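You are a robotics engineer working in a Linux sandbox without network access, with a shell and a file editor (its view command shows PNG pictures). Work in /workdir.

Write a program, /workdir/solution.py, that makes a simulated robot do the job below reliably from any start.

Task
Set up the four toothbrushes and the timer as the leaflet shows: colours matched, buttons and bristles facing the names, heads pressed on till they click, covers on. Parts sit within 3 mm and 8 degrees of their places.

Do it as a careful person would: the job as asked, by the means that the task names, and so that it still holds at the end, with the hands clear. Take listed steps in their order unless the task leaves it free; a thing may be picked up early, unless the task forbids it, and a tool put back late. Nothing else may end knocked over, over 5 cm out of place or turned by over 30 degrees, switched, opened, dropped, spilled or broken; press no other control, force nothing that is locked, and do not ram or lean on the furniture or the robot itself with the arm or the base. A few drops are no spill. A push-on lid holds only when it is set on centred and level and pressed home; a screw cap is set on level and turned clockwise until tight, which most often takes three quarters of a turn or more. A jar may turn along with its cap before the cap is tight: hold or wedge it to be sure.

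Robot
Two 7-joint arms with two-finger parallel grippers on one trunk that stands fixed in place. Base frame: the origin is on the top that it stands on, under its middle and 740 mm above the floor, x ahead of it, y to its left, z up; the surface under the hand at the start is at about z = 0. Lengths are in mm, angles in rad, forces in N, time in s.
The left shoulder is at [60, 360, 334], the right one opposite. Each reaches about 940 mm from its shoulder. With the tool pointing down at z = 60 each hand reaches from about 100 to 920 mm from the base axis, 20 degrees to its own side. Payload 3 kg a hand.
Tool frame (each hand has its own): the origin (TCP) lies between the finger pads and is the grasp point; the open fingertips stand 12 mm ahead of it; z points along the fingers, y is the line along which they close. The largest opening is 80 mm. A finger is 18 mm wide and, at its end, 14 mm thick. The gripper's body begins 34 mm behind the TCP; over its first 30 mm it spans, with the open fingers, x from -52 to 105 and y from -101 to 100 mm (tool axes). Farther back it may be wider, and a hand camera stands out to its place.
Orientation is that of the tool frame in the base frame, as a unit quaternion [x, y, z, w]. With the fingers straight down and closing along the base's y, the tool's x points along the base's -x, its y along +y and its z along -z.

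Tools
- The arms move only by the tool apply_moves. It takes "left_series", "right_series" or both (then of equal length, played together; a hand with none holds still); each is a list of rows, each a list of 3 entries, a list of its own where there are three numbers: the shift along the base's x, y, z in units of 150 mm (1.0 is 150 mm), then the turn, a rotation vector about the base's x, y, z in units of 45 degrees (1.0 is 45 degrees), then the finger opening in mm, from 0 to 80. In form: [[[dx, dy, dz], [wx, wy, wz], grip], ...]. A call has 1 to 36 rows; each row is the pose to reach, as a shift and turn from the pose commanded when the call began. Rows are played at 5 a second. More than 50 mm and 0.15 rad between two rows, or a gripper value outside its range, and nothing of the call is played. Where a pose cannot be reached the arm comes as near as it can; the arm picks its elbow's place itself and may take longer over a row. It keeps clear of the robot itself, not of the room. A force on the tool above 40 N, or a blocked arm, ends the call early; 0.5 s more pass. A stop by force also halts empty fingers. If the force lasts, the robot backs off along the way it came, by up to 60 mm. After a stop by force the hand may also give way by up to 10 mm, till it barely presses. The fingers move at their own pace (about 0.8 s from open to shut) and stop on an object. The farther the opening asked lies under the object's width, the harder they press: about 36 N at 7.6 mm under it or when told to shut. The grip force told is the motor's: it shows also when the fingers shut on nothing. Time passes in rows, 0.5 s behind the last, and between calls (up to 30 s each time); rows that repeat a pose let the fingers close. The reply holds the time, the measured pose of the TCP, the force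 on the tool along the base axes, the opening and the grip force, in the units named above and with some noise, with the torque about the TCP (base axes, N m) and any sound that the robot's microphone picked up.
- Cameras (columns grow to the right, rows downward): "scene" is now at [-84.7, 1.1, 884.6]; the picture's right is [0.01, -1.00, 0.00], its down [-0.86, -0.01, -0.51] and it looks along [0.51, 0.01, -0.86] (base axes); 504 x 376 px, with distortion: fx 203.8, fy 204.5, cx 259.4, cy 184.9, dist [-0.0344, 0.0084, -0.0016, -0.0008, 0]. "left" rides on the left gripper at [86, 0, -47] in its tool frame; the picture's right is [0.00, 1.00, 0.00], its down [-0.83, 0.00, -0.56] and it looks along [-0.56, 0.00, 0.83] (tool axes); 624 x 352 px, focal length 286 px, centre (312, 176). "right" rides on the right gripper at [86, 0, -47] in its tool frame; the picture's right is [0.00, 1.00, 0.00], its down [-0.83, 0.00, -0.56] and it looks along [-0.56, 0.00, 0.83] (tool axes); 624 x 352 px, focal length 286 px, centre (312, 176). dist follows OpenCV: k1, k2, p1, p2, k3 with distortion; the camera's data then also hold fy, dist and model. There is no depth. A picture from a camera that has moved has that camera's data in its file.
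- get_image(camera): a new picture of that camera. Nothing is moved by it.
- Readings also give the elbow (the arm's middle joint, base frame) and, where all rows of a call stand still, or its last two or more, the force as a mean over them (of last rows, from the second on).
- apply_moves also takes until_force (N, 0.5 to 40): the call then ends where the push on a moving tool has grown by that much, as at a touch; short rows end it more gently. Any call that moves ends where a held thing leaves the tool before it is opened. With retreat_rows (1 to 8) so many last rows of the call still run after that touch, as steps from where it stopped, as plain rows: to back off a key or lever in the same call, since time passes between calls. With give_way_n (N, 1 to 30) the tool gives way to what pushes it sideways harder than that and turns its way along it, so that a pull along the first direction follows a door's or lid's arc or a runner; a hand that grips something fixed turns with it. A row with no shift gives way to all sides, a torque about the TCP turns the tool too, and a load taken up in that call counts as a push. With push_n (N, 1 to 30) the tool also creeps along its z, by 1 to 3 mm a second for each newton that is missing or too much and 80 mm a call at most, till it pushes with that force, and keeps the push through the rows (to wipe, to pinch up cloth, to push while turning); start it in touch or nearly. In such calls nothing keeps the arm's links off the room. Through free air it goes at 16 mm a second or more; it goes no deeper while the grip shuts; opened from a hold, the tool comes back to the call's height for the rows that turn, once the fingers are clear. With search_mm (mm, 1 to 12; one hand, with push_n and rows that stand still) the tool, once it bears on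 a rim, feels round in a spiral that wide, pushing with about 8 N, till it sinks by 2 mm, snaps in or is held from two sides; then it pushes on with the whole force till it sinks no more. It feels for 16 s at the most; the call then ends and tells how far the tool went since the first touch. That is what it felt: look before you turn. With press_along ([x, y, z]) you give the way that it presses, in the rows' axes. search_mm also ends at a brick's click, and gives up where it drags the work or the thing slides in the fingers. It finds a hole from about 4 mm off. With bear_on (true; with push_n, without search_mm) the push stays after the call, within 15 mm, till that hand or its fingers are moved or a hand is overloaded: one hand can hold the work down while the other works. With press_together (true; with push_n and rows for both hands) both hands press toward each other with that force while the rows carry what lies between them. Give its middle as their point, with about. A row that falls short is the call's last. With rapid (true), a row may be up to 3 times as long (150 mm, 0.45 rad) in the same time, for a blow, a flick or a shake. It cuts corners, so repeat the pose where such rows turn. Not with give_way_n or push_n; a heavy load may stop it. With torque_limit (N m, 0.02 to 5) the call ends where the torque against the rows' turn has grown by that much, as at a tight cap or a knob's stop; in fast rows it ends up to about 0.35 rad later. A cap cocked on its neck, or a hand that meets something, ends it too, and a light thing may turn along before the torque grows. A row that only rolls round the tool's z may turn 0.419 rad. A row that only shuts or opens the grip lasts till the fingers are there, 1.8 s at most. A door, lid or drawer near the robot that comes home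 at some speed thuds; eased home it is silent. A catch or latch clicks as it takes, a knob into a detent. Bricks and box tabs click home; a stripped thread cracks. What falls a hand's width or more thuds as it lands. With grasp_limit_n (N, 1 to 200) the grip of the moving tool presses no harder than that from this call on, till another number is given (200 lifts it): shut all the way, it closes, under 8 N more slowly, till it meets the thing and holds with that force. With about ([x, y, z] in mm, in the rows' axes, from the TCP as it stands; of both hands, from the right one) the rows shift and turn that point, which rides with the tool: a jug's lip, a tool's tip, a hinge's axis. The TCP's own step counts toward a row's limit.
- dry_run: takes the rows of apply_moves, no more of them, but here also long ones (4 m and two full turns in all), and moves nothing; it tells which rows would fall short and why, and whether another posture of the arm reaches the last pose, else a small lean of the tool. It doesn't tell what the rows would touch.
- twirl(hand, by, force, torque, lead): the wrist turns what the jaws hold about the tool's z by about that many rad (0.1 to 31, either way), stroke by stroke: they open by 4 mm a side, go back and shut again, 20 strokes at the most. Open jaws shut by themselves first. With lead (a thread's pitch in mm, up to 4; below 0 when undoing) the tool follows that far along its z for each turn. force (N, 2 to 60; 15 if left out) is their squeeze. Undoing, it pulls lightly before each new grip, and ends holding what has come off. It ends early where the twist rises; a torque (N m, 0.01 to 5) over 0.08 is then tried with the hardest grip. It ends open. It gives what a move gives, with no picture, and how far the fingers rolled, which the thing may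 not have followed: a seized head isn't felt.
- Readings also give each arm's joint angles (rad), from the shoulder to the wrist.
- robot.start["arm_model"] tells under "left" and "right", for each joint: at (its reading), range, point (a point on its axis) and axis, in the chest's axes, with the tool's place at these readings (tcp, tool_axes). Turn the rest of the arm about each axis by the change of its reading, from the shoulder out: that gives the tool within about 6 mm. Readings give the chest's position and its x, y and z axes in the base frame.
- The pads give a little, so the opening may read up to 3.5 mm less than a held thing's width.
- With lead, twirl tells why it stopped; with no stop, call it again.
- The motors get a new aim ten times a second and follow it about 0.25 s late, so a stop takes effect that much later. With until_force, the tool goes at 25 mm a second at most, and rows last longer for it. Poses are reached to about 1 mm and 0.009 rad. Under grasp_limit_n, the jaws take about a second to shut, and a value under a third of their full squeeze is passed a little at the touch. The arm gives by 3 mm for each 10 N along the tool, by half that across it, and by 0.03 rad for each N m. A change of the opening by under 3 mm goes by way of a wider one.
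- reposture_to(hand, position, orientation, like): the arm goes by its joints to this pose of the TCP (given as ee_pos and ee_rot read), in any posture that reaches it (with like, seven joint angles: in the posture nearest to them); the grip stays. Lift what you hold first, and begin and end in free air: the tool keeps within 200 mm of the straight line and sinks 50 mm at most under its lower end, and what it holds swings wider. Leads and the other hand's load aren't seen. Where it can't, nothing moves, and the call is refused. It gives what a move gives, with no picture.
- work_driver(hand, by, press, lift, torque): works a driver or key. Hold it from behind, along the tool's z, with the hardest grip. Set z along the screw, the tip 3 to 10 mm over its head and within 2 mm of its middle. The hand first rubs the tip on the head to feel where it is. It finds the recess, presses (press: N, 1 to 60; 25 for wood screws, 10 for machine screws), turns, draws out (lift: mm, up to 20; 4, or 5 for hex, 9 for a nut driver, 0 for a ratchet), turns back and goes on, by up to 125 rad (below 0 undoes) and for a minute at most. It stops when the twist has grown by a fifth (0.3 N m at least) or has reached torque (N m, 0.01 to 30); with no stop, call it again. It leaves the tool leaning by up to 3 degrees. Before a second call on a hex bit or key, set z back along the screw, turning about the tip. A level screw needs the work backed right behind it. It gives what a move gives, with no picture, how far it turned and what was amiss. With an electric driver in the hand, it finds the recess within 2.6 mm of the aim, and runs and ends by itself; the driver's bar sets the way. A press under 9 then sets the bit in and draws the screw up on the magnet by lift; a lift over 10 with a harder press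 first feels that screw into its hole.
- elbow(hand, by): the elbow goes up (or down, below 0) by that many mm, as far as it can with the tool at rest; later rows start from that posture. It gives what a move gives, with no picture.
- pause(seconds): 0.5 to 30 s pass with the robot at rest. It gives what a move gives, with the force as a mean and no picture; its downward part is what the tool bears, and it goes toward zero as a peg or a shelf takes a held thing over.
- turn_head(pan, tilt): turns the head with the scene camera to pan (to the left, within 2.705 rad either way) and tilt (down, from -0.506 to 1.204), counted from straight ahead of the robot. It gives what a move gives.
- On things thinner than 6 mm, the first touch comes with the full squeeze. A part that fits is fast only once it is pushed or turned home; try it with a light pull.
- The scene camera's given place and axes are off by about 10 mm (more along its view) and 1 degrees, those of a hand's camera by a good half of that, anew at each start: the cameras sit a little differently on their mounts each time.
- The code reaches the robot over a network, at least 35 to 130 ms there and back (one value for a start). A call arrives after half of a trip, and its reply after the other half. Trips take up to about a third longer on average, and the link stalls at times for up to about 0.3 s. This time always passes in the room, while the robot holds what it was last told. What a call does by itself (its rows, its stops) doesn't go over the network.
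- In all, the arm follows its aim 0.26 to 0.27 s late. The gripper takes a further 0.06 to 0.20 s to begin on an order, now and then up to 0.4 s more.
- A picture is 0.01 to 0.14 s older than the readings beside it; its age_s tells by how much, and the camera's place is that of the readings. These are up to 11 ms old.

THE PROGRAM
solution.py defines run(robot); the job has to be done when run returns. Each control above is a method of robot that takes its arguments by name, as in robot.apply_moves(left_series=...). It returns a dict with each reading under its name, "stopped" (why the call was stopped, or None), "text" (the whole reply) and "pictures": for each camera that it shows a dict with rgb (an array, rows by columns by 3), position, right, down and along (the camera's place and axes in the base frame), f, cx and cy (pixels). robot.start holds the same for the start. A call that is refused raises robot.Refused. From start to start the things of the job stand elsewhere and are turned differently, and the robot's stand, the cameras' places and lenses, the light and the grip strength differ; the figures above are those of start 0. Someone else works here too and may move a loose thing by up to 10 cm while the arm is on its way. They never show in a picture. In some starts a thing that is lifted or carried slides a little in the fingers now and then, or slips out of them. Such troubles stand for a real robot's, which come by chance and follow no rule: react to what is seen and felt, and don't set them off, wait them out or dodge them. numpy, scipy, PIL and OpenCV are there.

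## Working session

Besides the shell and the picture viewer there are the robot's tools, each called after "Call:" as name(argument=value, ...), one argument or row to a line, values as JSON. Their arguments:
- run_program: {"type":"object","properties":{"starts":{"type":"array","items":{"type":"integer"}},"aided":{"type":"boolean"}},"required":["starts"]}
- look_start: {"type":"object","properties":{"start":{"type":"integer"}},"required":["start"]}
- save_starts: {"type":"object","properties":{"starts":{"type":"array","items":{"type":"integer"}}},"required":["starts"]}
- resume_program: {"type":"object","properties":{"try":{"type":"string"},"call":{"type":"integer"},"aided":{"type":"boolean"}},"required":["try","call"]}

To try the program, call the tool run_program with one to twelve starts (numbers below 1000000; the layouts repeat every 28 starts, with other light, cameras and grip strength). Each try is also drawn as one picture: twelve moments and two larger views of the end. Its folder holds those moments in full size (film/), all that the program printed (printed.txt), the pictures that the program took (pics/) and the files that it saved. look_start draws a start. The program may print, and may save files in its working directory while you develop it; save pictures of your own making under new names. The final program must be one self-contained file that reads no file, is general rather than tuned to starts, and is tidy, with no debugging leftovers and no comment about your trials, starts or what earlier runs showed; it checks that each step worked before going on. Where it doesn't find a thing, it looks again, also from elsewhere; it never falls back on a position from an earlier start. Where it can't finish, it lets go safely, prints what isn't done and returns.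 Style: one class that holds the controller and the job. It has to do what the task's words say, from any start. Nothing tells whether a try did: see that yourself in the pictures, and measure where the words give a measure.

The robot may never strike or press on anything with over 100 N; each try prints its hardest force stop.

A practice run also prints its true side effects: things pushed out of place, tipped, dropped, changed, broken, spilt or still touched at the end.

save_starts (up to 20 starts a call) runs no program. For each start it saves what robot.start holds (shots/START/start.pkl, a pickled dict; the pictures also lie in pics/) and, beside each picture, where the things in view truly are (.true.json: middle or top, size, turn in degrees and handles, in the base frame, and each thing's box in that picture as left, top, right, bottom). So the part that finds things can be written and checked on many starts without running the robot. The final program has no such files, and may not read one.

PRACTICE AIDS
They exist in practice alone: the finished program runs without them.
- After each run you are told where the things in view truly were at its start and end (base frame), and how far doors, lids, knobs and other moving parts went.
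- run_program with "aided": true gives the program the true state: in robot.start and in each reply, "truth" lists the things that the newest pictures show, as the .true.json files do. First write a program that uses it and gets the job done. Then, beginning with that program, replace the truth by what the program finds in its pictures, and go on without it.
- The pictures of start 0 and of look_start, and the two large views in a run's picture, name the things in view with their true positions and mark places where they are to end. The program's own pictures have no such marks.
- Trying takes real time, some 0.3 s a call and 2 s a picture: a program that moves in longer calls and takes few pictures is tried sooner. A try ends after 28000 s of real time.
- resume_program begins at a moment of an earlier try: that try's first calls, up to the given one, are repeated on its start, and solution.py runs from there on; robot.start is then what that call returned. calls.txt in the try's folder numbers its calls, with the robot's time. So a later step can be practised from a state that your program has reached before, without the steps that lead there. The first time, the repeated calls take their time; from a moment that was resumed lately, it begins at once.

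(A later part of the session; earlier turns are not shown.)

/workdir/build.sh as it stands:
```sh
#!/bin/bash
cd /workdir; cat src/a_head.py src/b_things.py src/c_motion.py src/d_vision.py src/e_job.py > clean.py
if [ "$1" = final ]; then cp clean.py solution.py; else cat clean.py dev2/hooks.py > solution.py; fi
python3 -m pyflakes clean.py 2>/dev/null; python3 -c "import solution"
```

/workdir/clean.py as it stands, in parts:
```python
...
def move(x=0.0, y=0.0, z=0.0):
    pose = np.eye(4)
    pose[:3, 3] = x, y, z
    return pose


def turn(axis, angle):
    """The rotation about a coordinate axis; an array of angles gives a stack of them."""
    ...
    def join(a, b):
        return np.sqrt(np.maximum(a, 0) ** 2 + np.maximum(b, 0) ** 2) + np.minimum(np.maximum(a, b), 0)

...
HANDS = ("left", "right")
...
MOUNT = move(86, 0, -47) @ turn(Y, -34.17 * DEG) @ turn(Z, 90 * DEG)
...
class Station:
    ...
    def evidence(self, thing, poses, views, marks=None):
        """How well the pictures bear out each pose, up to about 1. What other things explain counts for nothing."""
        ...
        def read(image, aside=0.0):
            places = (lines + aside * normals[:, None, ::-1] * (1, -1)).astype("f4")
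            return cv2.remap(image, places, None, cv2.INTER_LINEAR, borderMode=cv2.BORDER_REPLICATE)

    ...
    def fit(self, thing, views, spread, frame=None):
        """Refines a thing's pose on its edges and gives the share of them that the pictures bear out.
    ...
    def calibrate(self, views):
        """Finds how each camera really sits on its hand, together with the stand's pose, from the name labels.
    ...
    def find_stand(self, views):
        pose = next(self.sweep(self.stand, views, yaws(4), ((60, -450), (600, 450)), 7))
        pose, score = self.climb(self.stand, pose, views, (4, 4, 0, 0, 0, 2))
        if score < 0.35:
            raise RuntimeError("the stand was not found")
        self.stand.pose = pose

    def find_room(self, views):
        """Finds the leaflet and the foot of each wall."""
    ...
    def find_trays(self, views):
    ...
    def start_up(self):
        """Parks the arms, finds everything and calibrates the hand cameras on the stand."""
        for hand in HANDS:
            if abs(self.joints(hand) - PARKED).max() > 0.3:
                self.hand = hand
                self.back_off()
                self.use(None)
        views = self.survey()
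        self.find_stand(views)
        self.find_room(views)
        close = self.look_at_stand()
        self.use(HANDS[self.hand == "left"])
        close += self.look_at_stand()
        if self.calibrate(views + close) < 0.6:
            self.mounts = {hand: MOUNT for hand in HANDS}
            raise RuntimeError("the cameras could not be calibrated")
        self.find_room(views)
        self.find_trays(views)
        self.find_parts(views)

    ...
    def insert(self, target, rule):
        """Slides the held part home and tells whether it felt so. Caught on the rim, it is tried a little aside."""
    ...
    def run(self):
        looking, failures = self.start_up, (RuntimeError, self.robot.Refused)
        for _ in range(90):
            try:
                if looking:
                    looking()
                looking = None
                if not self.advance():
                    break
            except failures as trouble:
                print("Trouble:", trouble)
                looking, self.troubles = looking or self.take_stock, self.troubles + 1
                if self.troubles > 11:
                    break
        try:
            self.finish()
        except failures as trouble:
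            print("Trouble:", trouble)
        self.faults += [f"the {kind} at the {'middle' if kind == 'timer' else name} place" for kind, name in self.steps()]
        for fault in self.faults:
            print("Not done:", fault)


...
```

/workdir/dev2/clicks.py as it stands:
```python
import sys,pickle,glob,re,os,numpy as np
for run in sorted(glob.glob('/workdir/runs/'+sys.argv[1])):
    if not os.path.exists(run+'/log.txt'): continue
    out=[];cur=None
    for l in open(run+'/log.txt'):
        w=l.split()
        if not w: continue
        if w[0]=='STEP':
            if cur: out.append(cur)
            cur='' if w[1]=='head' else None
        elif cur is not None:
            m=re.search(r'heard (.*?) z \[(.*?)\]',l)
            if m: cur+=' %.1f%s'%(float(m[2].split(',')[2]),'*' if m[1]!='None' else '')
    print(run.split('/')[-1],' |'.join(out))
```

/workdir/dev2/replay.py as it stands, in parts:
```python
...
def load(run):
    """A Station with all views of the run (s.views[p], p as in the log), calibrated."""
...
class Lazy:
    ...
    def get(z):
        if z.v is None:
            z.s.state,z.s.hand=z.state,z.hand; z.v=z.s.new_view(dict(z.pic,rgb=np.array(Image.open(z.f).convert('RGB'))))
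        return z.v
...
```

Call:
run_program(
  starts=[7012,7013,7014,7015,7016,7017,7018,7019,7020,7021,7022,7023],
)

```text
start 7012: the program ran to its end; ended at 1208 s after 992 calls; force stops 0; side effects: none; picture: runs/038_start7012/film.png
truly, at the start (base frame, mm): stone toothbrush stand middle [262.0, 44.0, 15.0], turned 1.0 degrees; blue toothbrush handle middle [399.0, 318.0, 78.0], turned -87.0 degrees; bristle cover middle [492.0, -455.0, 15.0], turned 16.0 degrees; pink toothbrush handle middle [392.0, 430.0, 78.0], turned -87.0 degrees; bristle cover middle [188.0, -85.0, 15.0], turned -108.0 degrees; green toothbrush handle middle [402.0, 262.0, 78.0], turned -87.0 degrees; bristle cover middle [375.0, -449.0, 15.0], turned 113.0 degrees; orange toothbrush handle middle [396.0, 374.0, 78.0], turned -87.0 degrees; bristle cover middle [318.0, -150.0, 15.0], turned 52.0 degrees; sand timer middle [508.0, -305.0, 47.0], turned 89.0 degrees; brush head middle [355.0, -201.0, 44.0], turned -90.0 degrees; brush head middle [355.0, -257.0, 44.0], turned -90.0 degrees; brush head middle [355.0, -313.0, 44.0], turned -90.0 degrees; brush head middle [355.0, -369.0, 44.0], turned -90.0 degrees; baby oil bottle flip lid middle [675.0, 595.0, 147.0], turned to -0.0 degrees (shut 0.0, open 150.0); toothbrush leaflet middle [590.0, 27.0, 133.0], turned -92.0 degrees
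truly, at the end (base frame, mm): stone toothbrush stand middle [262.0, 44.0, 15.0], turned 1.0 degrees; blue toothbrush handle middle [150.0, 53.0, 82.0], turned 1.0 degrees; blue marker ring middle [150.0, 53.0, 130.0], turned -135.0 degrees; bristle cover middle [150.0, 49.0, 201.0], turned -179.0 degrees; pink toothbrush handle middle [206.0, 54.0, 82.0], turned 0.0 degrees; pink marker ring middle [206.0, 54.0, 130.0], turned -101.0 degrees; bristle cover middle [205.0, 51.0, 201.0], turned -179.0 degrees; green toothbrush handle middle [317.0, 55.0, 82.0], turned 0.0 degrees; green marker ring middle [318.0, 55.0, 130.0], turned 120.0 degrees; bristle cover middle [317.0, 51.0, 201.0], turned -179.0 degrees; orange toothbrush handle middle [374.0, 55.0, 82.0], turned 1.0 degrees; orange marker ring middle [374.0, 55.0, 130.0], turned -88.0 degrees; bristle cover middle [374.0, 51.0, 201.0], turned 1.0 degrees; sand timer middle [262.0, 54.0, 55.0], turned 150.0 degrees; brush head middle [150.0, 51.0, 174.0], turned 0.0 degrees; brush head middle [206.0, 52.0, 174.0], turned 1.0 degrees
truly, parts that move: baby oil bottle flip lid turns from 0 (shut) to 150 (open) degrees: -0 at the start, -0 to -0 on the way, -0 at the end
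real 2073

start 7013: the program ran to its end; ended at 1289 s after 1037 calls; force stops 0; side effects: none; picture: runs/038_start7013/film.png
truly, at the start (base frame, mm): stone toothbrush stand middle [236.0, -114.0, 15.0], turned -163.0 degrees; blue toothbrush handle middle [404.0, 227.0, 78.0], turned -82.0 degrees; bristle cover middle [441.0, -207.0, 15.0], turned 103.0 degrees; pink toothbrush handle middle [390.0, 338.0, 78.0], turned -82.0 degrees; bristle cover middle [222.0, -355.0, 15.0], turned 104.0 degrees; green toothbrush handle middle [412.0, 172.0, 78.0], turned -82.0 degrees; bristle cover middle [390.0, -394.0, 19.0], turned 95.0 degrees; orange toothbrush handle middle [397.0, 283.0, 78.0], turned -82.0 degrees; bristle cover middle [507.0, -382.0, 15.0], turned 153.0 degrees; sand timer middle [298.0, -551.0, 47.0], turned 70.0 degrees; brush head middle [355.0, -301.0, 44.0], turned -90.0 degrees; brush head middle [355.0, -357.0, 44.0], turned -90.0 degrees; brush head middle [355.0, -413.0, 44.0], turned -90.0 degrees; brush head middle [355.0, -469.0, 44.0], turned -90.0 degrees; toothbrush leaflet middle [610.0, -45.0, 133.0], turned -85.0 degrees; handle tray middle [356.0, 249.0, 10.0], turned -82.0 degrees
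truly, at the end (base frame, mm): stone toothbrush stand middle [236.0, -114.0, 15.0], turned -163.0 degrees; blue toothbrush handle middle [346.0, -91.0, 82.0], turned -164.0 degrees; blue marker ring middle [346.0, -91.0, 130.0], turned -103.0 degrees; bristle cover middle [292.0, -105.0, 201.0], turned -163.0 degrees; pink toothbrush handle middle [292.0, -107.0, 82.0], turned -163.0 degrees; pink marker ring middle [292.0, -107.0, 130.0], turned -133.0 degrees; bristle cover middle [131.0, -152.0, 201.0], turned -163.0 degrees; green toothbrush handle middle [185.0, -140.0, 82.0], turned -164.0 degrees; green marker ring middle [184.0, -140.0, 130.0], turned -29.0 degrees; bristle cover middle [184.0, -137.0, 201.0], turned -163.0 degrees; orange toothbrush handle middle [132.0, -156.0, 82.0], turned -163.0 degrees; orange marker ring middle [132.0, -156.0, 130.0], turned -14.0 degrees; bristle cover middle [345.0, -89.0, 201.0], turned -163.0 degrees; sand timer middle [239.0, -124.0, 55.0], turned 161.0 degrees; brush head middle [184.0, -138.0, 174.0], turned -163.0 degrees; brush head middle [292.0, -106.0, 174.0], turned -163.0 degrees
truly, parts that move: baby oil bottle flip lid turns from 0 (shut) to 150 (open) degrees: -0 at the start, -0 to -0 on the way, -0 at the end
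Trouble: the cover is not where it was seen
real 2147

start 7014: the program ran to its end; ended at 1113 s after 940 calls; force stops 0; side effects: none; picture: runs/038_start7014/film.png
truly, at the start (base frame, mm): stone toothbrush stand middle [271.0, 32.0, 15.0], turned -167.0 degrees; blue toothbrush handle middle [409.0, 270.0, 78.0], turned -85.0 degrees; blue marker ring middle [314.0, 317.0, 14.0], turned -85.0 degrees; pink toothbrush handle middle [398.0, 381.0, 78.0], turned -85.0 degrees; bristle cover middle [494.0, -332.0, 15.0], turned -78.0 degrees; green toothbrush handle middle [414.0, 214.0, 78.0], turned -85.0 degrees; green marker ring middle [309.0, 372.0, 14.0], turned -85.0 degrees; orange toothbrush handle middle [404.0, 325.0, 78.0], turned -85.0 degrees; orange marker ring middle [319.0, 261.0, 14.0], turned -85.0 degrees; bristle cover middle [330.0, -185.0, 15.0], turned 111.0 degrees; sand timer middle [318.0, -253.0, 51.0], turned -90.0 degrees; brush head middle [355.0, -251.0, 44.0], turned -90.0 degrees; brush head middle [355.0, -307.0, 44.0], turned -90.0 degrees; brush head middle [355.0, -363.0, 44.0], turned -90.0 degrees; brush head middle [355.0, -419.0, 44.0], turned -90.0 degrees; toothbrush leaflet middle [609.0, -11.0, 133.0], turned -89.0 degrees
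truly, at the end (base frame, mm): stone toothbrush stand middle [271.0, 32.0, 15.0], turned -167.0 degrees; blue toothbrush handle middle [383.0, 48.0, 82.0], turned -166.0 degrees; blue marker ring middle [382.0, 48.0, 130.0], turned 178.0 degrees; bristle cover middle [219.0, 13.0, 201.0], turned -168.0 degrees; pink toothbrush handle middle [328.0, 36.0, 82.0], turned -166.0 degrees; pink marker ring middle [328.0, 36.0, 130.0], turned -92.0 degrees; bristle cover middle [382.0, 52.0, 201.0], turned 13.0 degrees; green toothbrush handle middle [219.0, 10.0, 82.0], turned -166.0 degrees; green marker ring middle [219.0, 10.0, 130.0], turned 177.0 degrees; bristle cover middle [163.0, -1.0, 201.0], turned 13.0 degrees; orange toothbrush handle middle [165.0, -3.0, 82.0], turned -167.0 degrees; orange marker ring middle [165.0, -4.0, 130.0], turned -77.0 degrees; bristle cover middle [327.0, 40.0, 201.0], turned -166.0 degrees; sand timer middle [274.0, 23.0, 55.0], turned -77.0 degrees; brush head middle [382.0, 50.0, 174.0], turned -167.0 degrees; brush head middle [328.0, 38.0, 174.0], turned -167.0 degrees
Trouble: the cover is not where it was seen
real 2004

start 7015: the program ran to its end; ended at 1111 s after 906 calls; force stops 0; side effects: none; picture: runs/038_start7015/film.png
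truly, at the start (base frame, mm): stone toothbrush stand middle [221.0, -60.0, 15.0], turned -116.0 degrees; blue toothbrush handle middle [408.0, 211.0, 78.0], turned -93.0 degrees; pink toothbrush handle middle [414.0, 323.0, 78.0], turned -93.0 degrees; bristle cover middle [393.0, -101.0, 15.0], turned -175.0 degrees; green toothbrush handle middle [405.0, 155.0, 78.0], turned -93.0 degrees; bristle cover middle [287.0, -371.0, 19.0], turned -133.0 degrees; orange toothbrush handle middle [411.0, 267.0, 78.0], turned -93.0 degrees; bristle cover middle [467.0, -368.0, 15.0], turned 109.0 degrees; sand timer middle [610.0, -348.0, 47.0], turned -46.0 degrees; brush head middle [354.0, -298.0, 44.0], turned -89.0 degrees; brush head middle [355.0, -354.0, 44.0], turned -89.0 degrees; brush head middle [356.0, -410.0, 44.0], turned -89.0 degrees; brush head middle [356.0, -466.0, 44.0], turned -89.0 degrees; baby oil bottle flip lid middle [675.0, 495.0, 147.0], turned to -0.0 degrees (shut 0.0, open 150.0); toothbrush leaflet middle [606.0, -60.0, 133.0], turned -87.0 degrees; face cream jar lid middle [685.0, 415.0, 42.0], turned -100.0 degrees
truly, at the end (base frame, mm): stone toothbrush stand middle [221.0, -60.0, 15.0], turned -116.0 degrees; blue toothbrush handle middle [279.0, 37.0, 82.0], turned -116.0 degrees; blue marker ring middle [279.0, 37.0, 130.0], turned -131.0 degrees; bristle cover middle [179.0, -163.0, 201.0], turned 64.0 degrees; pink toothbrush handle middle [255.0, -13.0, 82.0], turned -116.0 degrees; pink marker ring middle [255.0, -14.0, 130.0], turned -146.0 degrees; bristle cover middle [276.0, 39.0, 201.0], turned -116.0 degrees; green toothbrush handle middle [205.0, -115.0, 82.0], turned -116.0 degrees; green marker ring middle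 [205.0, -115.0, 130.0], turned -26.0 degrees; bristle cover middle [203.0, -114.0, 201.0], turned -116.0 degrees; orange toothbrush handle middle [182.0, -165.0, 82.0], turned -116.0 degrees; orange marker ring middle [182.0, -166.0, 130.0], turned 34.0 degrees; bristle cover middle [252.0, -12.0, 201.0], turned -116.0 degrees; sand timer middle [231.0, -64.0, 55.0], turned 18.0 degrees; brush head middle [204.0, -114.0, 174.0], turned -116.0 degrees; brush head middle [253.0, -13.0, 174.0], turned -116.0 degrees
truly, parts that move: baby oil bottle flip lid turns from 0 (shut) to 150 (open) degrees: -0 at the start, -0 to -0 on the way, -0 at the end
real 1929

start 7016: the program ran to its end; ended at 1045 s after 863 calls; force stops 0; side effects: none; picture: runs/038_start7016/film.png
truly, at the start (base frame, mm): stone toothbrush stand middle [301.0, 68.0, 15.0], turned 149.0 degrees; blue toothbrush handle middle [395.0, 308.0, 78.0], turned -94.0 degrees; blue marker ring middle [309.0, 371.0, 14.0], turned -94.0 degrees; bristle cover middle [225.0, -291.0, 15.0], turned 166.0 degrees; pink toothbrush handle middle [403.0, 420.0, 78.0], turned -94.0 degrees; bristle cover middle [268.0, -490.0, 15.0], turned 177.0 degrees; green toothbrush handle middle [391.0, 253.0, 78.0], turned -94.0 degrees; bristle cover middle [403.0, -85.0, 15.0], turned 161.0 degrees; orange toothbrush handle middle [399.0, 364.0, 78.0], turned -94.0 degrees; bristle cover middle [212.0, -194.0, 15.0], turned -66.0 degrees; sand timer middle [292.0, -116.0, 47.0], turned -120.0 degrees; brush head middle [371.0, -209.0, 44.0], turned -90.0 degrees; brush head middle [371.0, -265.0, 44.0], turned -90.0 degrees; brush head middle [371.0, -321.0, 44.0], turned -90.0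 degrees; brush head middle [371.0, -377.0, 44.0], turned -90.0 degrees; baby oil bottle flip lid middle [675.0, 595.0, 147.0], turned to -0.0 degrees (shut 0.0, open 150.0)
truly, at the end (base frame, mm): stone toothbrush stand middle [301.0, 68.0, 15.0], turned 149.0 degrees; blue toothbrush handle middle [391.0, 2.0, 82.0], turned 149.0 degrees; blue marker ring middle [392.0, 2.0, 130.0], turned 29.0 degrees; bristle cover middle [250.0, 90.0, 201.0], turned -31.0 degrees; pink toothbrush handle middle [344.0, 31.0, 82.0], turned 150.0 degrees; pink marker ring middle [343.0, 31.0, 130.0], turned -105.0 degrees; bristle cover middle [202.0, 119.0, 201.0], turned 149.0 degrees; green toothbrush handle middle [248.0, 88.0, 82.0], turned 149.0 degrees; green marker ring middle [248.0, 88.0, 130.0], turned 164.0 degrees; bristle cover middle [394.0, 4.0, 201.0], turned 149.0 degrees; orange toothbrush handle middle [200.0, 117.0, 82.0], turned 149.0 degrees; orange marker ring middle [200.0, 117.0, 130.0], turned -134.0 degrees; bristle cover middle [345.0, 34.0, 201.0], turned -31.0 degrees; sand timer middle [295.0, 60.0, 55.0], turned -106.0 degrees; brush head middle [393.0, 4.0, 174.0], turned 149.0 degrees; brush head middle [249.0, 90.0, 174.0], turned 149.0 degrees
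truly, parts that move: baby oil bottle flip lid turns from 0 (shut) to 150 (open) degrees: -0 at the start, -0 to -0 on the way, -0 at the end
real 1882

start 7017: the program ran to its end; ended at 1131 s after 920 calls; force stops 0; side effects: none; picture: runs/038_start7017/film.png
truly, at the start (base frame, mm): stone toothbrush stand middle [217.0, 24.0, 15.0], turned 113.0 degrees; blue toothbrush handle middle [399.0, 304.0, 78.0], turned -92.0 degrees; bristle cover middle [376.0, -456.0, 15.0], turned -84.0 degrees; pink toothbrush handle middle [403.0, 416.0, 78.0], turned -92.0 degrees; bristle cover middle [208.0, -308.0, 15.0], turned 117.0 degrees; green toothbrush handle middle [397.0, 248.0, 78.0], turned -92.0 degrees; bristle cover middle [441.0, -83.0, 15.0], turned 136.0 degrees; orange toothbrush handle middle [401.0, 360.0, 78.0], turned -92.0 degrees; bristle cover middle [438.0, -355.0, 19.0], turned 8.0 degrees; sand timer middle [500.0, -304.0, 47.0], turned 75.0 degrees; brush head middle [355.0, -201.0, 44.0], turned -90.0 degrees; brush head middle [355.0, -257.0, 44.0], turned -90.0 degrees; brush head middle [355.0, -313.0, 44.0], turned -90.0 degrees; brush head middle [355.0, -369.0, 44.0], turned -90.0 degrees; toothbrush leaflet middle [597.0, 89.0, 133.0], turned -88.0 degrees; brush head tray middle [355.0, -285.0, 10.0], turned -90.0 degrees
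truly, at the end (base frame, mm): stone toothbrush stand middle [217.0, 24.0, 15.0], turned 113.0 degrees; blue toothbrush handle middle [252.0, -82.0, 82.0], turned 112.0 degrees; blue marker ring middle [252.0, -83.0, 130.0], turned 23.0 degrees; bristle cover middle [255.0, -82.0, 201.0], turned -67.0 degrees; pink toothbrush handle middle [230.0, -32.0, 82.0], turned 114.0 degrees; pink marker ring middle [230.0, -31.0, 130.0], turned -157.0 degrees; bristle cover middle [166.0, 124.0, 201.0], turned 113.0 degrees; green toothbrush handle middle [185.0, 72.0, 82.0], turned 114.0 degrees; green marker ring middle [185.0, 71.0, 130.0], turned 159.0 degrees; bristle cover middle [233.0, -30.0, 201.0], turned -67.0 degrees; orange toothbrush handle middle [163.0, 122.0, 82.0], turned 114.0 degrees; orange marker ring middle [163.0, 123.0, 130.0], turned 174.0 degrees; bristle cover middle [188.0, 73.0, 201.0], turned 113.0 degrees; sand timer middle [208.0, 20.0, 55.0], turned 141.0 degrees; brush head middle [254.0, -82.0, 174.0], turned 114.0 degrees; brush head middle [232.0, -31.0, 174.0], turned 113.0 degrees
truly, parts that move: baby oil bottle flip lid turns from 0 (shut) to 150 (open) degrees: -0 at the start, -0 to -0 on the way, -0 at the end
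real 1972

start 7018: the program ran to its end; ended at 1146 s after 959 calls; force stops 0; side effects: none; picture: runs/038_start7018/film.png
truly, at the start (base frame, mm): stone toothbrush stand middle [280.0, -173.0, 15.0], turned -179.0 degrees; blue toothbrush handle middle [391.0, 220.0, 78.0], turned -85.0 degrees; pink toothbrush handle middle [382.0, 332.0, 78.0], turned -85.0 degrees; bristle cover middle [209.0, -46.0, 15.0], turned -125.0 degrees; green toothbrush handle middle [395.0, 164.0, 78.0], turned -85.0 degrees; bristle cover middle [441.0, -478.0, 19.0], turned 6.0 degrees; orange toothbrush handle middle [386.0, 276.0, 78.0], turned -85.0 degrees; bristle cover middle [205.0, -259.0, 15.0], turned 43.0 degrees; sand timer middle [215.0, -316.0, 47.0], turned 130.0 degrees; brush head middle [355.0, -301.0, 44.0], turned -90.0 degrees; brush head middle [355.0, -357.0, 44.0], turned -90.0 degrees; brush head middle [355.0, -413.0, 44.0], turned -90.0 degrees; brush head middle [355.0, -469.0, 44.0], turned -90.0 degrees; toothbrush leaflet middle [627.0, -8.0, 133.0], turned -90.0 degrees; cotton bud box middle [685.0, -515.0, 20.0], turned -96.0 degrees; handle tray middle [344.0, 244.0, 10.0], turned -85.0 degrees
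truly, at the end (base frame, mm): stone toothbrush stand middle [280.0, -173.0, 15.0], turned -179.0 degrees; blue toothbrush handle middle [392.0, -182.0, 82.0], turned -180.0 degrees; blue marker ring middle [392.0, -182.0, 130.0], turned -119.0 degrees; bristle cover middle [169.0, -181.0, 201.0], turned 1.0 degrees; pink toothbrush handle middle [336.0, -183.0, 82.0], turned -180.0 degrees; pink marker ring middle [336.0, -182.0, 130.0], turned 106.0 degrees; bristle cover middle [391.0, -179.0, 201.0], turned -180.0 degrees; green toothbrush handle middle [224.0, -184.0, 82.0], turned -179.0 degrees; green marker ring middle [224.0, -184.0, 130.0], turned 75.0 degrees; bristle cover middle [223.0, -181.0, 201.0], turned 1.0 degrees; orange toothbrush handle middle [169.0, -184.0, 82.0], turned -179.0 degrees; orange marker ring middle [168.0, -184.0, 130.0], turned 31.0 degrees; bristle cover middle [336.0, -180.0, 201.0], turned 1.0 degrees; sand timer middle [280.0, -183.0, 55.0], turned -169.0 degrees; brush head middle [224.0, -182.0, 174.0], turned -179.0 degrees; brush head middle [169.0, -182.0, 174.0], turned -179.0 degrees
truly, parts that move: baby oil bottle flip lid turns from 0 (shut) to 150 (open) degrees: -0 at the start, -0 to -0 on the way, -0 at the end
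real 1992

start 7019: the program ran to its end; ended at 1159 s after 974 calls; force stops 0; side effects: none; picture: runs/038_start7019/film.png
truly, at the start (base frame, mm): stone toothbrush stand middle [189.0, -60.0, 15.0], turned -118.0 degrees; blue toothbrush handle middle [409.0, 211.0, 78.0], turned -89.0 degrees; bristle cover middle [320.0, -542.0, 15.0], turned 3.0 degrees; pink toothbrush handle middle [407.0, 323.0, 78.0], turned -89.0 degrees; bristle cover middle [456.0, -167.0, 15.0], turned -18.0 degrees; green toothbrush handle middle [410.0, 155.0, 78.0], turned -89.0 degrees; bristle cover middle [427.0, -438.0, 19.0], turned -70.0 degrees; orange toothbrush handle middle [408.0, 267.0, 78.0], turned -89.0 degrees; bristle cover middle [401.0, -57.0, 15.0], turned -90.0 degrees; sand timer middle [306.0, -285.0, 51.0], turned 160.0 degrees; brush head middle [355.0, -301.0, 44.0], turned -90.0 degrees; brush head middle [355.0, -357.0, 44.0], turned -90.0 degrees; brush head middle [355.0, -413.0, 44.0], turned -90.0 degrees; brush head middle [355.0, -469.0, 44.0], turned -90.0 degrees; toothbrush leaflet middle [596.0, -58.0, 133.0], turned -91.0 degrees; handle tray middle [363.0, 238.0, 10.0], turned -89.0 degrees
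truly, at the end (base frame, mm): stone toothbrush stand middle [189.0, -60.0, 15.0], turned -118.0 degrees; blue toothbrush handle middle [251.0, 34.0, 82.0], turned -119.0 degrees; blue marker ring middle [251.0, 34.0, 130.0], turned -133.0 degrees; bristle cover middle [168.0, -113.0, 201.0], turned 62.0 degrees; pink toothbrush handle middle [224.0, -16.0, 82.0], turned -118.0 degrees; pink marker ring middle [225.0, -16.0, 130.0], turned -103.0 degrees; bristle cover middle [222.0, -14.0, 201.0], turned 62.0 degrees; green toothbrush handle middle [171.0, -114.0, 82.0], turned -118.0 degrees; green marker ring middle [172.0, -114.0, 130.0], turned 62.0 degrees; bristle cover middle [248.0, 35.0, 201.0], turned 62.0 degrees; orange toothbrush handle middle [145.0, -163.0, 82.0], turned -120.0 degrees; orange marker ring middle [144.0, -163.0, 130.0], turned -43.0 degrees; bristle cover middle [142.0, -161.0, 201.0], turned -118.0 degrees; sand timer middle [198.0, -64.0, 55.0], turned 162.0 degrees; brush head middle [249.0, 35.0, 174.0], turned -118.0 degrees; brush head middle [170.0, -113.0, 174.0], turned -118.0 degrees
truly, parts that move: baby oil bottle flip lid turns from 0 (shut) to 150 (open) degrees: -0 at the start, -0 to -0 on the way, -0 at the end
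Trouble: a part slipped out of the fingers
real 2099

start 7020: the program ran to its end; ended at 1348 s after 1073 calls; force stops 0; side effects: none; picture: runs/038_start7020/film.png
truly, at the start (base frame, mm): stone toothbrush stand middle [236.0, -69.0, 15.0], turned 134.0 degrees; blue toothbrush handle middle [410.0, 206.0, 78.0], turned -91.0 degrees; bristle cover middle [438.0, -51.0, 15.0], turned -31.0 degrees; pink toothbrush handle middle [413.0, 318.0, 78.0], turned -91.0 degrees; bristle cover middle [437.0, -567.0, 15.0], turned 178.0 degrees; green toothbrush handle middle [409.0, 150.0, 78.0], turned -91.0 degrees; bristle cover middle [434.0, -283.0, 19.0], turned -111.0 degrees; orange toothbrush handle middle [412.0, 262.0, 78.0], turned -91.0 degrees; bristle cover middle [212.0, -289.0, 15.0], turned 121.0 degrees; sand timer middle [503.0, -360.0, 47.0], turned -62.0 degrees; brush head middle [355.0, -301.0, 44.0], turned -90.0 degrees; brush head middle [355.0, -357.0, 44.0], turned -90.0 degrees; brush head middle [355.0, -413.0, 44.0], turned -90.0 degrees; brush head middle [355.0, -469.0, 44.0], turned -90.0 degrees; baby oil bottle flip lid middle [675.0, 495.0, 147.0], turned to -0.0 degrees (shut 0.0, open 150.0); face cream jar lid middle [685.0, 415.0, 42.0], turned -100.0 degrees
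truly, at the end (base frame, mm): stone toothbrush stand middle [236.0, -69.0, 15.0], turned 134.0 degrees; blue toothbrush handle middle [307.0, -156.0, 82.0], turned 134.0 degrees; blue marker ring middle [307.0, -156.0, 130.0], turned 61.0 degrees; bristle cover middle [269.0, -114.0, 201.0], turned -46.0 degrees; pink toothbrush handle middle [267.0, -116.0, 82.0], turned 134.0 degrees; pink marker ring middle [268.0, -116.0, 130.0], turned -136.0 degrees; bristle cover middle [309.0, -154.0, 201.0], turned -46.0 degrees; green toothbrush handle middle [189.0, -35.0, 82.0], turned 135.0 degrees; green marker ring middle [189.0, -35.0, 130.0], turned -121.0 degrees; bristle cover middle [192.0, -33.0, 201.0], turned -46.0 degrees; orange toothbrush handle middle [150.0, 5.0, 82.0], turned 135.0 degrees; orange marker ring middle [150.0, 4.0, 130.0], turned -135.0 degrees; bristle cover middle [152.0, 7.0, 201.0], turned -46.0 degrees; sand timer middle [229.0, -76.0, 55.0], turned 42.0 degrees; brush head middle [308.0, -155.0, 174.0], turned 134.0 degrees; brush head middle [151.0, 6.0, 174.0], turned 134.0 degrees
truly, parts that move: baby oil bottle flip lid turns from 0 (shut) to 150 (open) degrees: -0 at the start, -0 to -0 on the way, -0 at the end
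Trouble: a part slipped out of the fingers
Trouble: the cover is not where it was seen
real 2240

start 7021: the program ran to its end; ended at 1028 s after 905 calls; force stops 0; side effects: none; picture: runs/038_start7021/film.png
truly, at the start (base frame, mm): stone toothbrush stand middle [345.0, 84.0, 15.0], turned -99.0 degrees; blue toothbrush handle middle [392.0, 361.0, 78.0], turned -89.0 degrees; bristle cover middle [512.0, -228.0, 15.0], turned 117.0 degrees; pink toothbrush handle middle [390.0, 473.0, 78.0], turned -89.0 degrees; bristle cover middle [244.0, 153.0, 15.0], turned 155.0 degrees; green toothbrush handle middle [393.0, 305.0, 78.0], turned -89.0 degrees; bristle cover middle [387.0, -292.0, 19.0], turned 134.0 degrees; orange toothbrush handle middle [391.0, 417.0, 78.0], turned -89.0 degrees; bristle cover middle [447.0, -384.0, 15.0], turned 21.0 degrees; sand timer middle [200.0, -188.0, 47.0], turned -44.0 degrees; brush head middle [360.0, -147.0, 44.0], turned -94.0 degrees; brush head middle [356.0, -202.0, 44.0], turned -94.0 degrees; brush head middle [353.0, -258.0, 44.0], turned -94.0 degrees; brush head middle [349.0, -314.0, 44.0], turned -94.0 degrees; toothbrush leaflet middle [612.0, 64.0, 133.0], turned -90.0 degrees; handle tray middle [347.0, 388.0, 10.0], turned -89.0 degrees
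truly, at the end (base frame, mm): stone toothbrush stand middle [345.0, 84.0, 15.0], turned -99.0 degrees; blue toothbrush handle middle [373.0, 193.0, 82.0], turned -100.0 degrees; blue marker ring middle [374.0, 193.0, 130.0], turned -144.0 degrees; bristle cover middle [361.0, 139.0, 201.0], turned 81.0 degrees; pink toothbrush handle middle [364.0, 138.0, 82.0], turned -99.0 degrees; pink marker ring middle [365.0, 138.0, 130.0], turned -98.0 degrees; bristle cover middle [334.0, -28.0, 201.0], turned -99.0 degrees; green toothbrush handle middle [346.0, 27.0, 82.0], turned -99.0 degrees; green marker ring middle [346.0, 27.0, 130.0], turned 171.0 degrees; bristle cover middle [343.0, 27.0, 201.0], turned -99.0 degrees; orange toothbrush handle middle [337.0, -28.0, 82.0], turned -100.0 degrees; orange marker ring middle [337.0, -28.0, 130.0], turned -99.0 degrees; bristle cover middle [370.0, 193.0, 201.0], turned 81.0 degrees; sand timer middle [356.0, 82.0, 55.0], turned -8.0 degrees; brush head middle [371.0, 193.0, 174.0], turned -99.0 degrees; brush head middle [362.0, 139.0, 174.0], turned -99.0 degrees
real 1907

start 7022: the program ran to its end; ended at 1045 s after 901 calls; force stops 0; side effects: none; picture: runs/038_start7022/film.png
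truly, at the start (base frame, mm): stone toothbrush stand middle [206.0, 121.0, 15.0], turned -170.0 degrees; blue toothbrush handle middle [350.0, 307.0, 78.0], turned -90.0 degrees; bristle cover middle [364.0, -189.0, 19.0], turned 131.0 degrees; pink toothbrush handle middle [350.0, 419.0, 78.0], turned -90.0 degrees; bristle cover middle [272.0, -147.0, 15.0], turned 48.0 degrees; green toothbrush handle middle [350.0, 251.0, 78.0], turned -90.0 degrees; bristle cover middle [442.0, -304.0, 15.0], turned 39.0 degrees; orange toothbrush handle middle [350.0, 363.0, 78.0], turned -90.0 degrees; bristle cover middle [389.0, -321.0, 19.0], turned -99.0 degrees; sand timer middle [259.0, -465.0, 47.0], turned 131.0 degrees; brush head middle [305.0, -201.0, 44.0], turned -90.0 degrees; brush head middle [305.0, -257.0, 44.0], turned -90.0 degrees; brush head middle [305.0, -313.0, 44.0], turned -90.0 degrees; brush head middle [305.0, -369.0, 44.0], turned -90.0 degrees; toothbrush leaflet middle [536.0, -22.0, 133.0], turned -91.0 degrees; baby oil bottle flip lid middle [625.0, 595.0, 147.0], turned to -0.0 degrees (shut 0.0, open 150.0)
truly, at the end (base frame, mm): stone toothbrush stand middle [206.0, 121.0, 15.0], turned -170.0 degrees; blue toothbrush handle middle [318.0, 131.0, 82.0], turned -169.0 degrees; blue marker ring middle [318.0, 131.0, 130.0], turned 159.0 degrees; bristle cover middle [152.0, 105.0, 201.0], turned -169.0 degrees; pink toothbrush handle middle [263.0, 122.0, 82.0], turned -169.0 degrees; pink marker ring middle [263.0, 122.0, 130.0], turned -109.0 degrees; bristle cover middle [96.0, 94.0, 201.0], turned 11.0 degrees; green toothbrush handle middle [152.0, 101.0, 82.0], turned -170.0 degrees; green marker ring middle [153.0, 101.0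, 130.0], turned 176.0 degrees; bristle cover middle [318.0, 134.0, 201.0], turned 10.0 degrees; orange toothbrush handle middle [98.0, 91.0, 82.0], turned -169.0 degrees; orange marker ring middle [98.0, 91.0, 130.0], turned -125.0 degrees; bristle cover middle [262.0, 126.0, 201.0], turned 10.0 degrees; sand timer middle [208.0, 110.0, 55.0], turned 126.0 degrees; brush head middle [317.0, 133.0, 174.0], turned -170.0 degrees; brush head middle [262.0, 124.0, 174.0], turned -170.0 degrees
truly, parts that move: baby oil bottle flip lid turns from 0 (shut) to 150 (open) degrees: -0 at the start, -0 to -0 on the way, -0 at the end
real 1869

start 7023: the program ran to its end; ended at 1051 s after 908 calls; force stops 0; side effects: none; picture: runs/038_start7023/film.png
truly, at the start (base frame, mm): stone toothbrush stand middle [322.0, 101.0, 15.0], turned -85.0 degrees; blue toothbrush handle middle [403.0, 405.0, 78.0], turned -88.0 degrees; blue marker ring middle [311.0, 458.0, 14.0], turned -88.0 degrees; bristle cover middle [249.0, -360.0, 15.0], turned 125.0 degrees; pink toothbrush handle middle [399.0, 517.0, 78.0], turned -88.0 degrees; pink marker ring middle [314.0, 346.0, 14.0], turned -88.0 degrees; bristle cover middle [413.0, 119.0, 15.0], turned 21.0 degrees; green toothbrush handle middle [404.0, 349.0, 78.0], turned -88.0 degrees; green marker ring middle [309.0, 514.0, 14.0], turned -88.0 degrees; bristle cover middle [207.0, -42.0, 15.0], turned 98.0 degrees; orange toothbrush handle middle [401.0, 461.0, 78.0], turned -88.0 degrees; orange marker ring middle [313.0, 402.0, 14.0], turned -88.0 degrees; bristle cover middle [228.0, -309.0, 15.0], turned 129.0 degrees; sand timer middle [424.0, 39.0, 47.0], turned -120.0 degrees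; brush head middle [355.0, -101.0, 44.0], turned -90.0 degrees; brush head middle [355.0, -157.0, 44.0], turned -90.0 degrees
truly, at the end (base frame, mm): stone toothbrush stand middle [322.0, 101.0, 15.0], turned -85.0 degrees; blue toothbrush handle middle [324.0, 214.0, 82.0], turned -86.0 degrees; blue marker ring middle [324.0, 214.0, 130.0], turned -130.0 degrees; bristle cover middle [334.0, 46.0, 201.0], turned 95.0 degrees; pink toothbrush handle middle [328.0, 158.0, 82.0], turned -85.0 degrees; pink marker ring middle [328.0, 158.0, 130.0], turned -76.0 degrees; bristle cover middle [325.0, 158.0, 201.0], turned -85.0 degrees; green toothbrush handle middle [337.0, 47.0, 82.0], turned -85.0 degrees; green marker ring middle [336.0, 47.0, 130.0], turned -175.0 degrees; bristle cover middle [321.0, 214.0, 201.0], turned 95.0 degrees; orange toothbrush handle middle [341.0, -10.0, 82.0], turned -86.0 degrees; orange marker ring middle [342.0, -10.0, 130.0], turned 35.0 degrees; bristle cover middle [338.0, -10.0, 201.0], turned -86.0 degrees; sand timer middle [332.0, 103.0, 55.0], turned -116.0 degrees; brush head middle [339.0, -10.0, 174.0], turned -85.0 degrees; brush head middle [322.0, 214.0, 174.0], turned -85.0 degrees
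real 1878
```

```bash
cd /workdir; python3 dev2/clicks.py '038*' | cut -c1-120; grep -h 'insert' runs/038_*/log.txt | awk '{print $2,$4}' | sort | uniq -c | tr '\n' ';'; echo; for r in runs/038_*; do grep -n 'insert' $r/log.txt | awk -v r=$(basename $r) '$5>14{print r,$0}'; done | cut -c1-120; grep -h 'thud\|leant\|refused' runs/03[78]_*/log.txt | cut -c1-170 | head -20; echo; for r in runs/03[78]_*; do awk -v r=$(basename $r) '/^STEP/{s=$2" "$3} /^ *aim sup/{ if ($3<0.2) print r,s,"aim",$3} /^cal/{ if ($2<0.75) print r,"cal",$2}' $r/log.txt; done | head -20
```

```text
038_start7012  208.3 203.7* | 208.5 203.6* | 208.2 204.1* | 208.4 204.1*
038_start7013  209.2 204.6* | 209.4 204.3* | 208.6 204.2* | 69.5 | 208.3 203.6*
038_start7014  209.1 204.7* | 208.4 204.3* | 208.5 204.1* | 208.2 203.6*
038_start7015  208.2 203.9* | 209.0 204.0* | 208.7 204.4* | 209.2 204.3*
038_start7016  208.5 203.9* | 208.6 204.0* | 208.9 204.5* | 208.4 204.2*
038_start7017  208.1 203.6* | 208.8 204.1* | 209.4 204.3* | 208.5 204.0*
038_start7018  208.4 204.0* | 208.9 203.9* | 207.2 202.8* | 207.9 203.5*
038_start7019  207.1 203.2* | 214.1 209.3* | 207.8 203.2* | 69.9 | 208.9 204.0*
038_start7020  208.4 204.4* | 208.7 204.3* | 208.3 204.0* | 208.9 205.0*
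038_start7021  208.4 203.6* | 208.6 204.2* | 208.8 204.2* | 208.7 204.0*
038_start7022  208.7 204.2* | 207.8 203.4* | 207.8 203.3* | 209.4 204.5*
038_start7023  209.4 204.4* | 208.2 203.5* | 209.0 204.2* | 208.6 203.9*
      2 True 11;      2 True 13;      1 True 19;      2 True 20;      1 True 27;      5 True 3;      1 True 32;      7 True 4;      3 True 5;    135 True 6;     46 True 7;
038_start7012 54:  insert True calls 32 click False err [-0.8 0.4 0.3 -0.2 -0.3 0.0]
038_start7012 267:  insert True calls 27 click False err [-0.5 0.8 0.3 0.0 0.0 -0.1]
038_start7015 52:  insert True calls 20 click False err [0.1 0.1 0.0 0.1 -0.2 -0.0]
038_start7017 242:  insert True calls 19 click False err [0.9 -0.8 0.1 -0.2 -0.1 -0.1]
038_start7021 64:  insert True calls 20 click False err [-0.3 0.4 -0.3 0.2 -0.6 -0.4]
  refused ('reposture_to',) it found no way there; nothing moved [0.11, 0.11, 0.7, 2.47, 1.12, 1.15, -2.48]
  refused ('reposture_to',) it found no way there; nothing moved [-0.13, -0.87, 0.48, 2.89, 0.88, 2.04, 0.48]

037_start7001 timer purple aim 0.00
037_start7004 handle blue aim 0.00
037_start7004 handle blue aim 0.00
037_start7007 head blue aim 0.19
038_start7017 handle orange aim 0.00
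038_start7017 handle orange aim 0.00
038_start7017 handle orange aim 0.00
038_start7018 handle green aim 0.00
038_start7018 handle orange aim 0.00
038_start7018 handle orange aim 0.00
038_start7019 head orange aim 0.00
038_start7019 head orange aim 0.00
038_start7020 handle blue aim 0.00
038_start7020 handle blue aim 0.00
038_start7022 cal 0.6772280942041158
038_start7022 head green aim 0.00
038_start7023 head orange aim 0.00
```

View /workdir/runs/038_start7020/film.png

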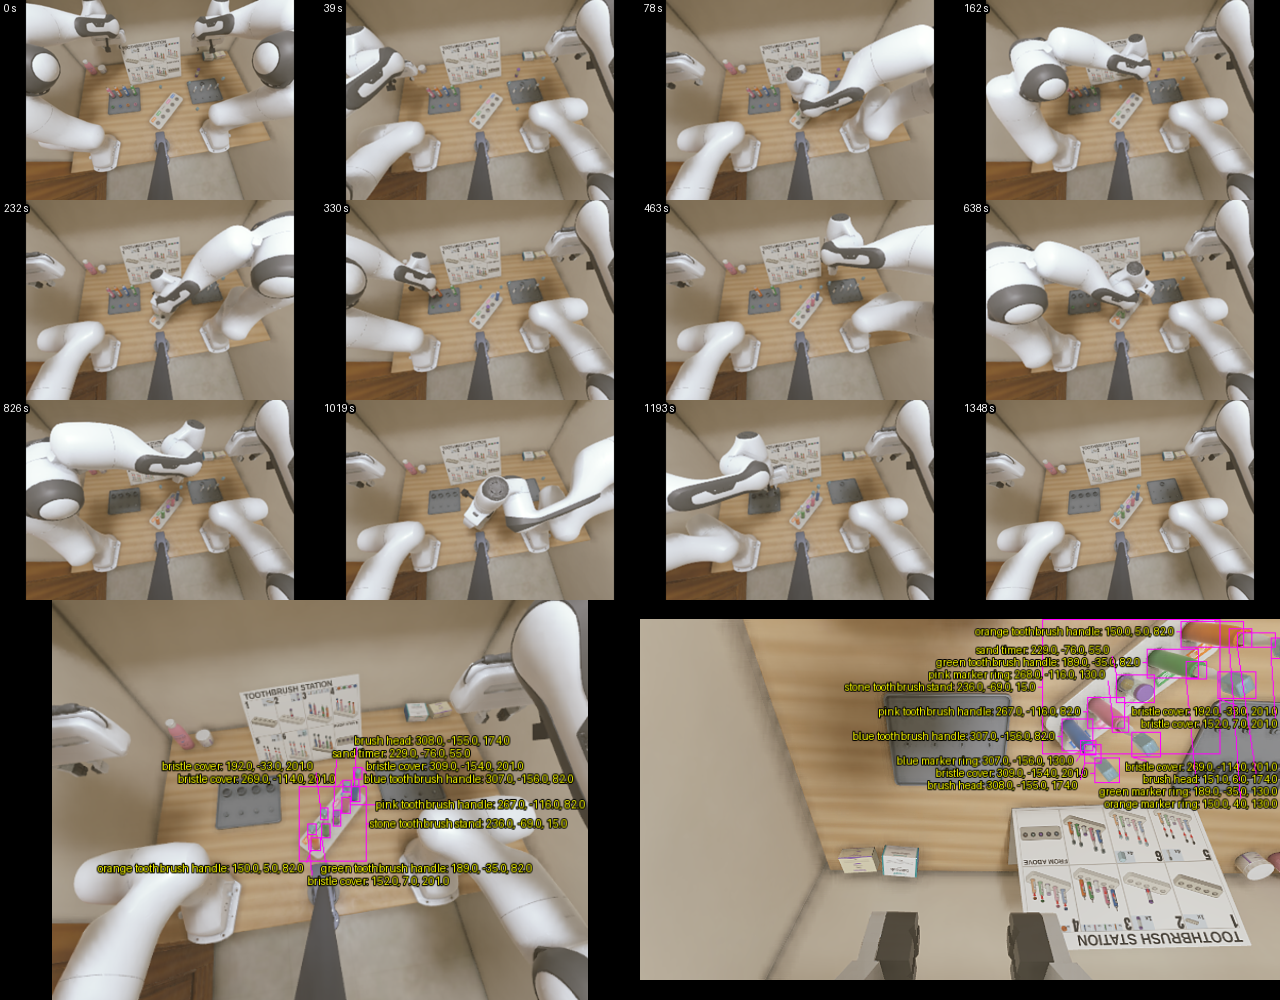

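```bash
cd /workdir; for r in runs/02[3-8]_* runs/03[4-8]_*; do [ -f $r/log.txt ] && awk -v r=$(basename $r) '/^cal/{printf "%.2f %s\n",$2,r}' $r/log.txt; done | sort | head -8 | tr '\n' ';'; echo; grep -h '^cal' runs/038_start7022/log.txt | cut -c1-200; python3 dev2/replay.py 038_start7022 0.5 4 11 12 13 14 15 16 17 18
```

```text
0.68 038_start7022;0.74 025_start3042;0.76 035_start4055;0.79 034_start6069;0.79 034_start6070;0.81 023_start1025;0.81 034_start6017;0.81 038_start7012;
cal 0.6772280942041158 [205.9 121.0 -0.0 -0.0 -0.0 -169.7] [-2.0 4.6 2.2 -0.2 -0.1 -0.3] [1.7 -1.9 3.5 -0.3 -0.2 -0.3]
```

View /tmp/a.png

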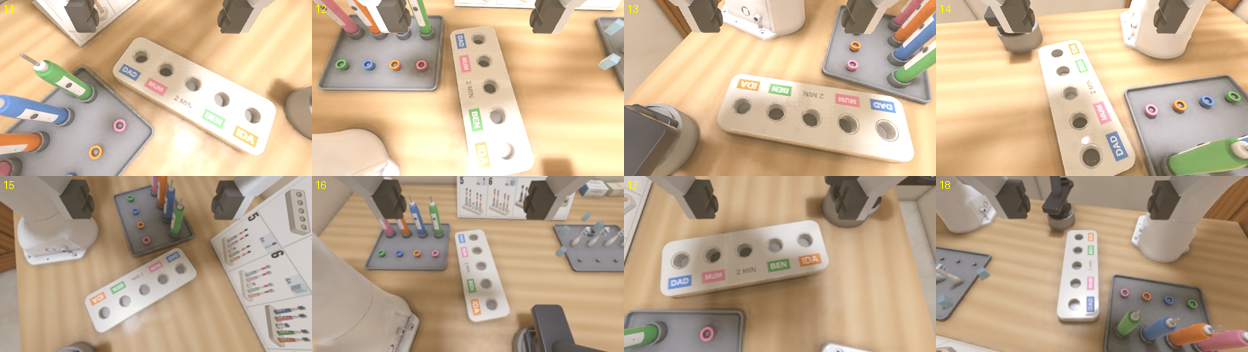

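```bash
cd /workdir; cat > dev2/margins.py <<'E'
import sys,re; sys.path.insert(0,'/workdir/dev2')
from replay import *
for run in sys.argv[1:]:
    s=load(run); v=[x.get() for x in s.views[1:11]]; good=s.stand.pose; mounts=s.mounts; sc=[]
    climb=s.climb
    def spy(t,*a):
        r=climb(t,*a); sc.append('%s %.2f'%(t.kind[:2],r[1])); return r
    s.climb=spy; s.mounts={h:MOUNT for h in HANDS}; s.stand.pose=None; s.find_stand(v); s.mounts=mounts; s.stand.pose=good
    e=s.evidence(s.stand,[good],v)[0]; s.find_room(v); s.find_trays(v)
    bad=[]
    for d in (move(3),move(y=3),turn(Z,.04)):
        s.stand.pose=good@d; bad.append('%.2f'%min(s.fit(s.stand,[x.get() for x in s.views[1:19] if x.hand==h],np.zeros(6)) for h in HANDS))
    sup=[float(l.split()[6]) for l in s.log if l.split()[1:3]==['p18','refine']]
    print(run[9:],' '.join(sc),'ev %.2f'%e,'off',*bad,flush=True)
E
timeout 560 python3 dev2/margins.py $(ls runs | grep '^03[478]_start') 2>&1 | tail -40
```

```text
6013 st 0.90 le 0.88 tr 0.69 tr 0.83 ev 1.13 off 0.58 0.24 0.19
6017 st 0.69 le 0.86 tr 0.76 tr 0.79 ev 1.09 off 0.54 0.24 0.15
6025 st 0.70 le 0.75 tr 0.69 tr 0.84 ev 1.07 off 0.55 0.25 0.15
6040 st 0.65 le 0.87 tr 0.75 tr 0.79 ev 1.12 off 0.56 0.24 0.17
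6069 st 0.70 le 0.88 tr 0.68 tr 0.83 ev 0.97 off 0.53 0.24 0.16
6070 st 0.69 le 0.70 tr 0.69 tr 0.80 ev 0.99 off 0.53 0.25 0.15
6076 st 0.77 le 0.82 tr 0.68 tr 0.81 ev 1.12 off 0.55 0.25 0.17
6085 st 0.78 le 0.89 tr 0.72 tr 0.78 ev 1.06 off 0.59 0.24 0.16
6087 st 0.71 le 0.84 tr 0.70 tr 0.78 ev 1.05 off 0.56 0.25 0.17
6098 st 0.67 le 0.75 tr 0.71 tr 0.82 ev 0.99 off 0.55 0.25 0.19
7000 st 0.75 le 0.84 tr 0.69 tr 0.81 ev 1.12 off 0.59 0.27 0.20
7001 st 0.90 le 0.82 tr 0.78 tr 0.77 ev 1.09 off 0.57 0.26 0.17
7002 st 0.72 le 0.89 tr 0.72 tr 0.78 ev 1.11 off 0.58 0.25 0.18
7003 st 0.79 le 0.85 tr 0.75 tr 0.81 ev 1.05 off 0.56 0.25 0.18
7004 st 0.70 le 0.87 tr 0.69 tr 0.74 ev 1.10 off 0.58 0.25 0.17
7005 st 0.72 le 0.75 tr 0.72 tr 0.85 ev 1.04 off 0.56 0.25 0.19
7006 st 0.67 le 0.85 tr 0.72 tr 0.81 ev 1.01 off 0.57 0.24 0.18
7007 st 0.75 le 0.83 tr 0.68 tr 0.82 ev 1.17 off 0.58 0.24 0.15
7008 st 0.65 le 0.85 tr 0.70 tr 0.82 ev 1.07 off 0.58 0.25 0.18
7009 st 0.69 le 0.89 tr 0.74 tr 0.79 ev 1.09 off 0.57 0.25 0.17
7010 st 0.73 le 0.88 tr 0.75 tr 0.81 ev 1.08 off 0.59 0.25 0.20
7011 st 0.66 le 0.85 tr 0.71 tr 0.78 ev 1.06 off 0.58 0.26 0.18
7012 st 0.77 le 0.83 tr 0.69 tr 0.83 ev 1.03 off 0.55 0.25 0.18
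7013 st 0.74 le 0.90 tr 0.72 tr 0.77 ev 1.10 off 0.59 0.27 0.19
7014 st 0.65 le 0.84 tr 0.70 tr 0.79 ev 1.04 off 0.56 0.24 0.15
7015 st 0.58 le 0.88 tr 0.69 tr 0.78 ev 1.01 off 0.56 0.25 0.17
7016 st 0.93 le 0.86 tr 0.69 tr 0.83 ev 1.17 off 0.56 0.24 0.16
7017 st 0.86 le 0.83 tr 0.70 tr 0.84 ev 1.07 off 0.57 0.24 0.16
7018 st 0.69 le 0.88 tr 0.76 tr 0.80 ev 1.11 off 0.57 0.25 0.16
7019 st 0.75 le 0.88 tr 0.71 tr 0.71 ev 1.00 off 0.58 0.27 0.18
7020 st 0.83 le 0.87 tr 0.71 tr 0.78 ev 1.12 off 0.57 0.25 0.17
7021 st 0.79 le 0.87 tr 0.70 tr 0.84 ev 1.12 off 0.59 0.26 0.17
7022 st 0.67 le 0.73 tr 0.65 tr 0.81 ev 0.95 off 0.46 0.20 0.13
7023 st 0.89 le 0.84 tr 0.67 tr 0.86 ev 1.16 off 0.59 0.26 0.18
```

```bash
cd /workdir; python3 - <<'E'
def sub(f,a,b):
    s=open(f).read(); assert s.count(a)==1,(f,a,s.count(a)); open(f,'w').write(s.replace(a,b))
e='src/e_job.py'
sub(e,'if self.calibrate(views + close) < 0.6:','if self.calibrate(views + close) < 0.5:')
sub(e,'(RuntimeError, self.robot.Refused)','(RuntimeError, ValueError, self.robot.Refused)')
E
./build.sh final; cmp clean.py solution.py && echo same; wc -l solution.py; grep -n 'open(\|pickle\|truth\|print(\|^class \|^import\|^from' solution.py; grep -n '#' solution.py | grep -v -- '-----' | cut -c1-150; awk 'length>135' solution.py | wc -l; md5sum solution.py; cp solution.py dev2/final_a.py
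```

```text
same
1354 solution.py
6:from itertools import product
7:from types import SimpleNamespace as Record
9:import cv2
10:import numpy as np
11:from numpy.linalg import inv, norm
12:from scipy.optimize import least_squares
13:from scipy.spatial.transform import Rotation
346:class Station:
1340:                print("Trouble:", trouble)
1347:            print("Trouble:", trouble)
1350:            print("Not done:", fault)
99:# Spheres (x, y, z, radius) that wrap the third to the sixth link, the hand and a finger.
108:# For a finger, y counts outward from the face of its pad.
159:# A colour is a stretch in the plane of log(red / green) and log(green / blue), and a tolerance.
174:# What stands on the trays: x, y, radius and height of cups, pegs and pins.
320:# For each kind of part: its length and radius, the turn (degrees) after which it looks the same, what it sits
321:# on, its seat's offset and height, the depth over which it slides home, the force at which it is there and how
322:# far (degrees) it tends to sway between the fingers.
340:# Looks at the table (x, y) and at the stand (place along it): azimuth, pitch and distance follow.
1
6d63f00ffedbc224603fb84fb391b57a  solution.py
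```

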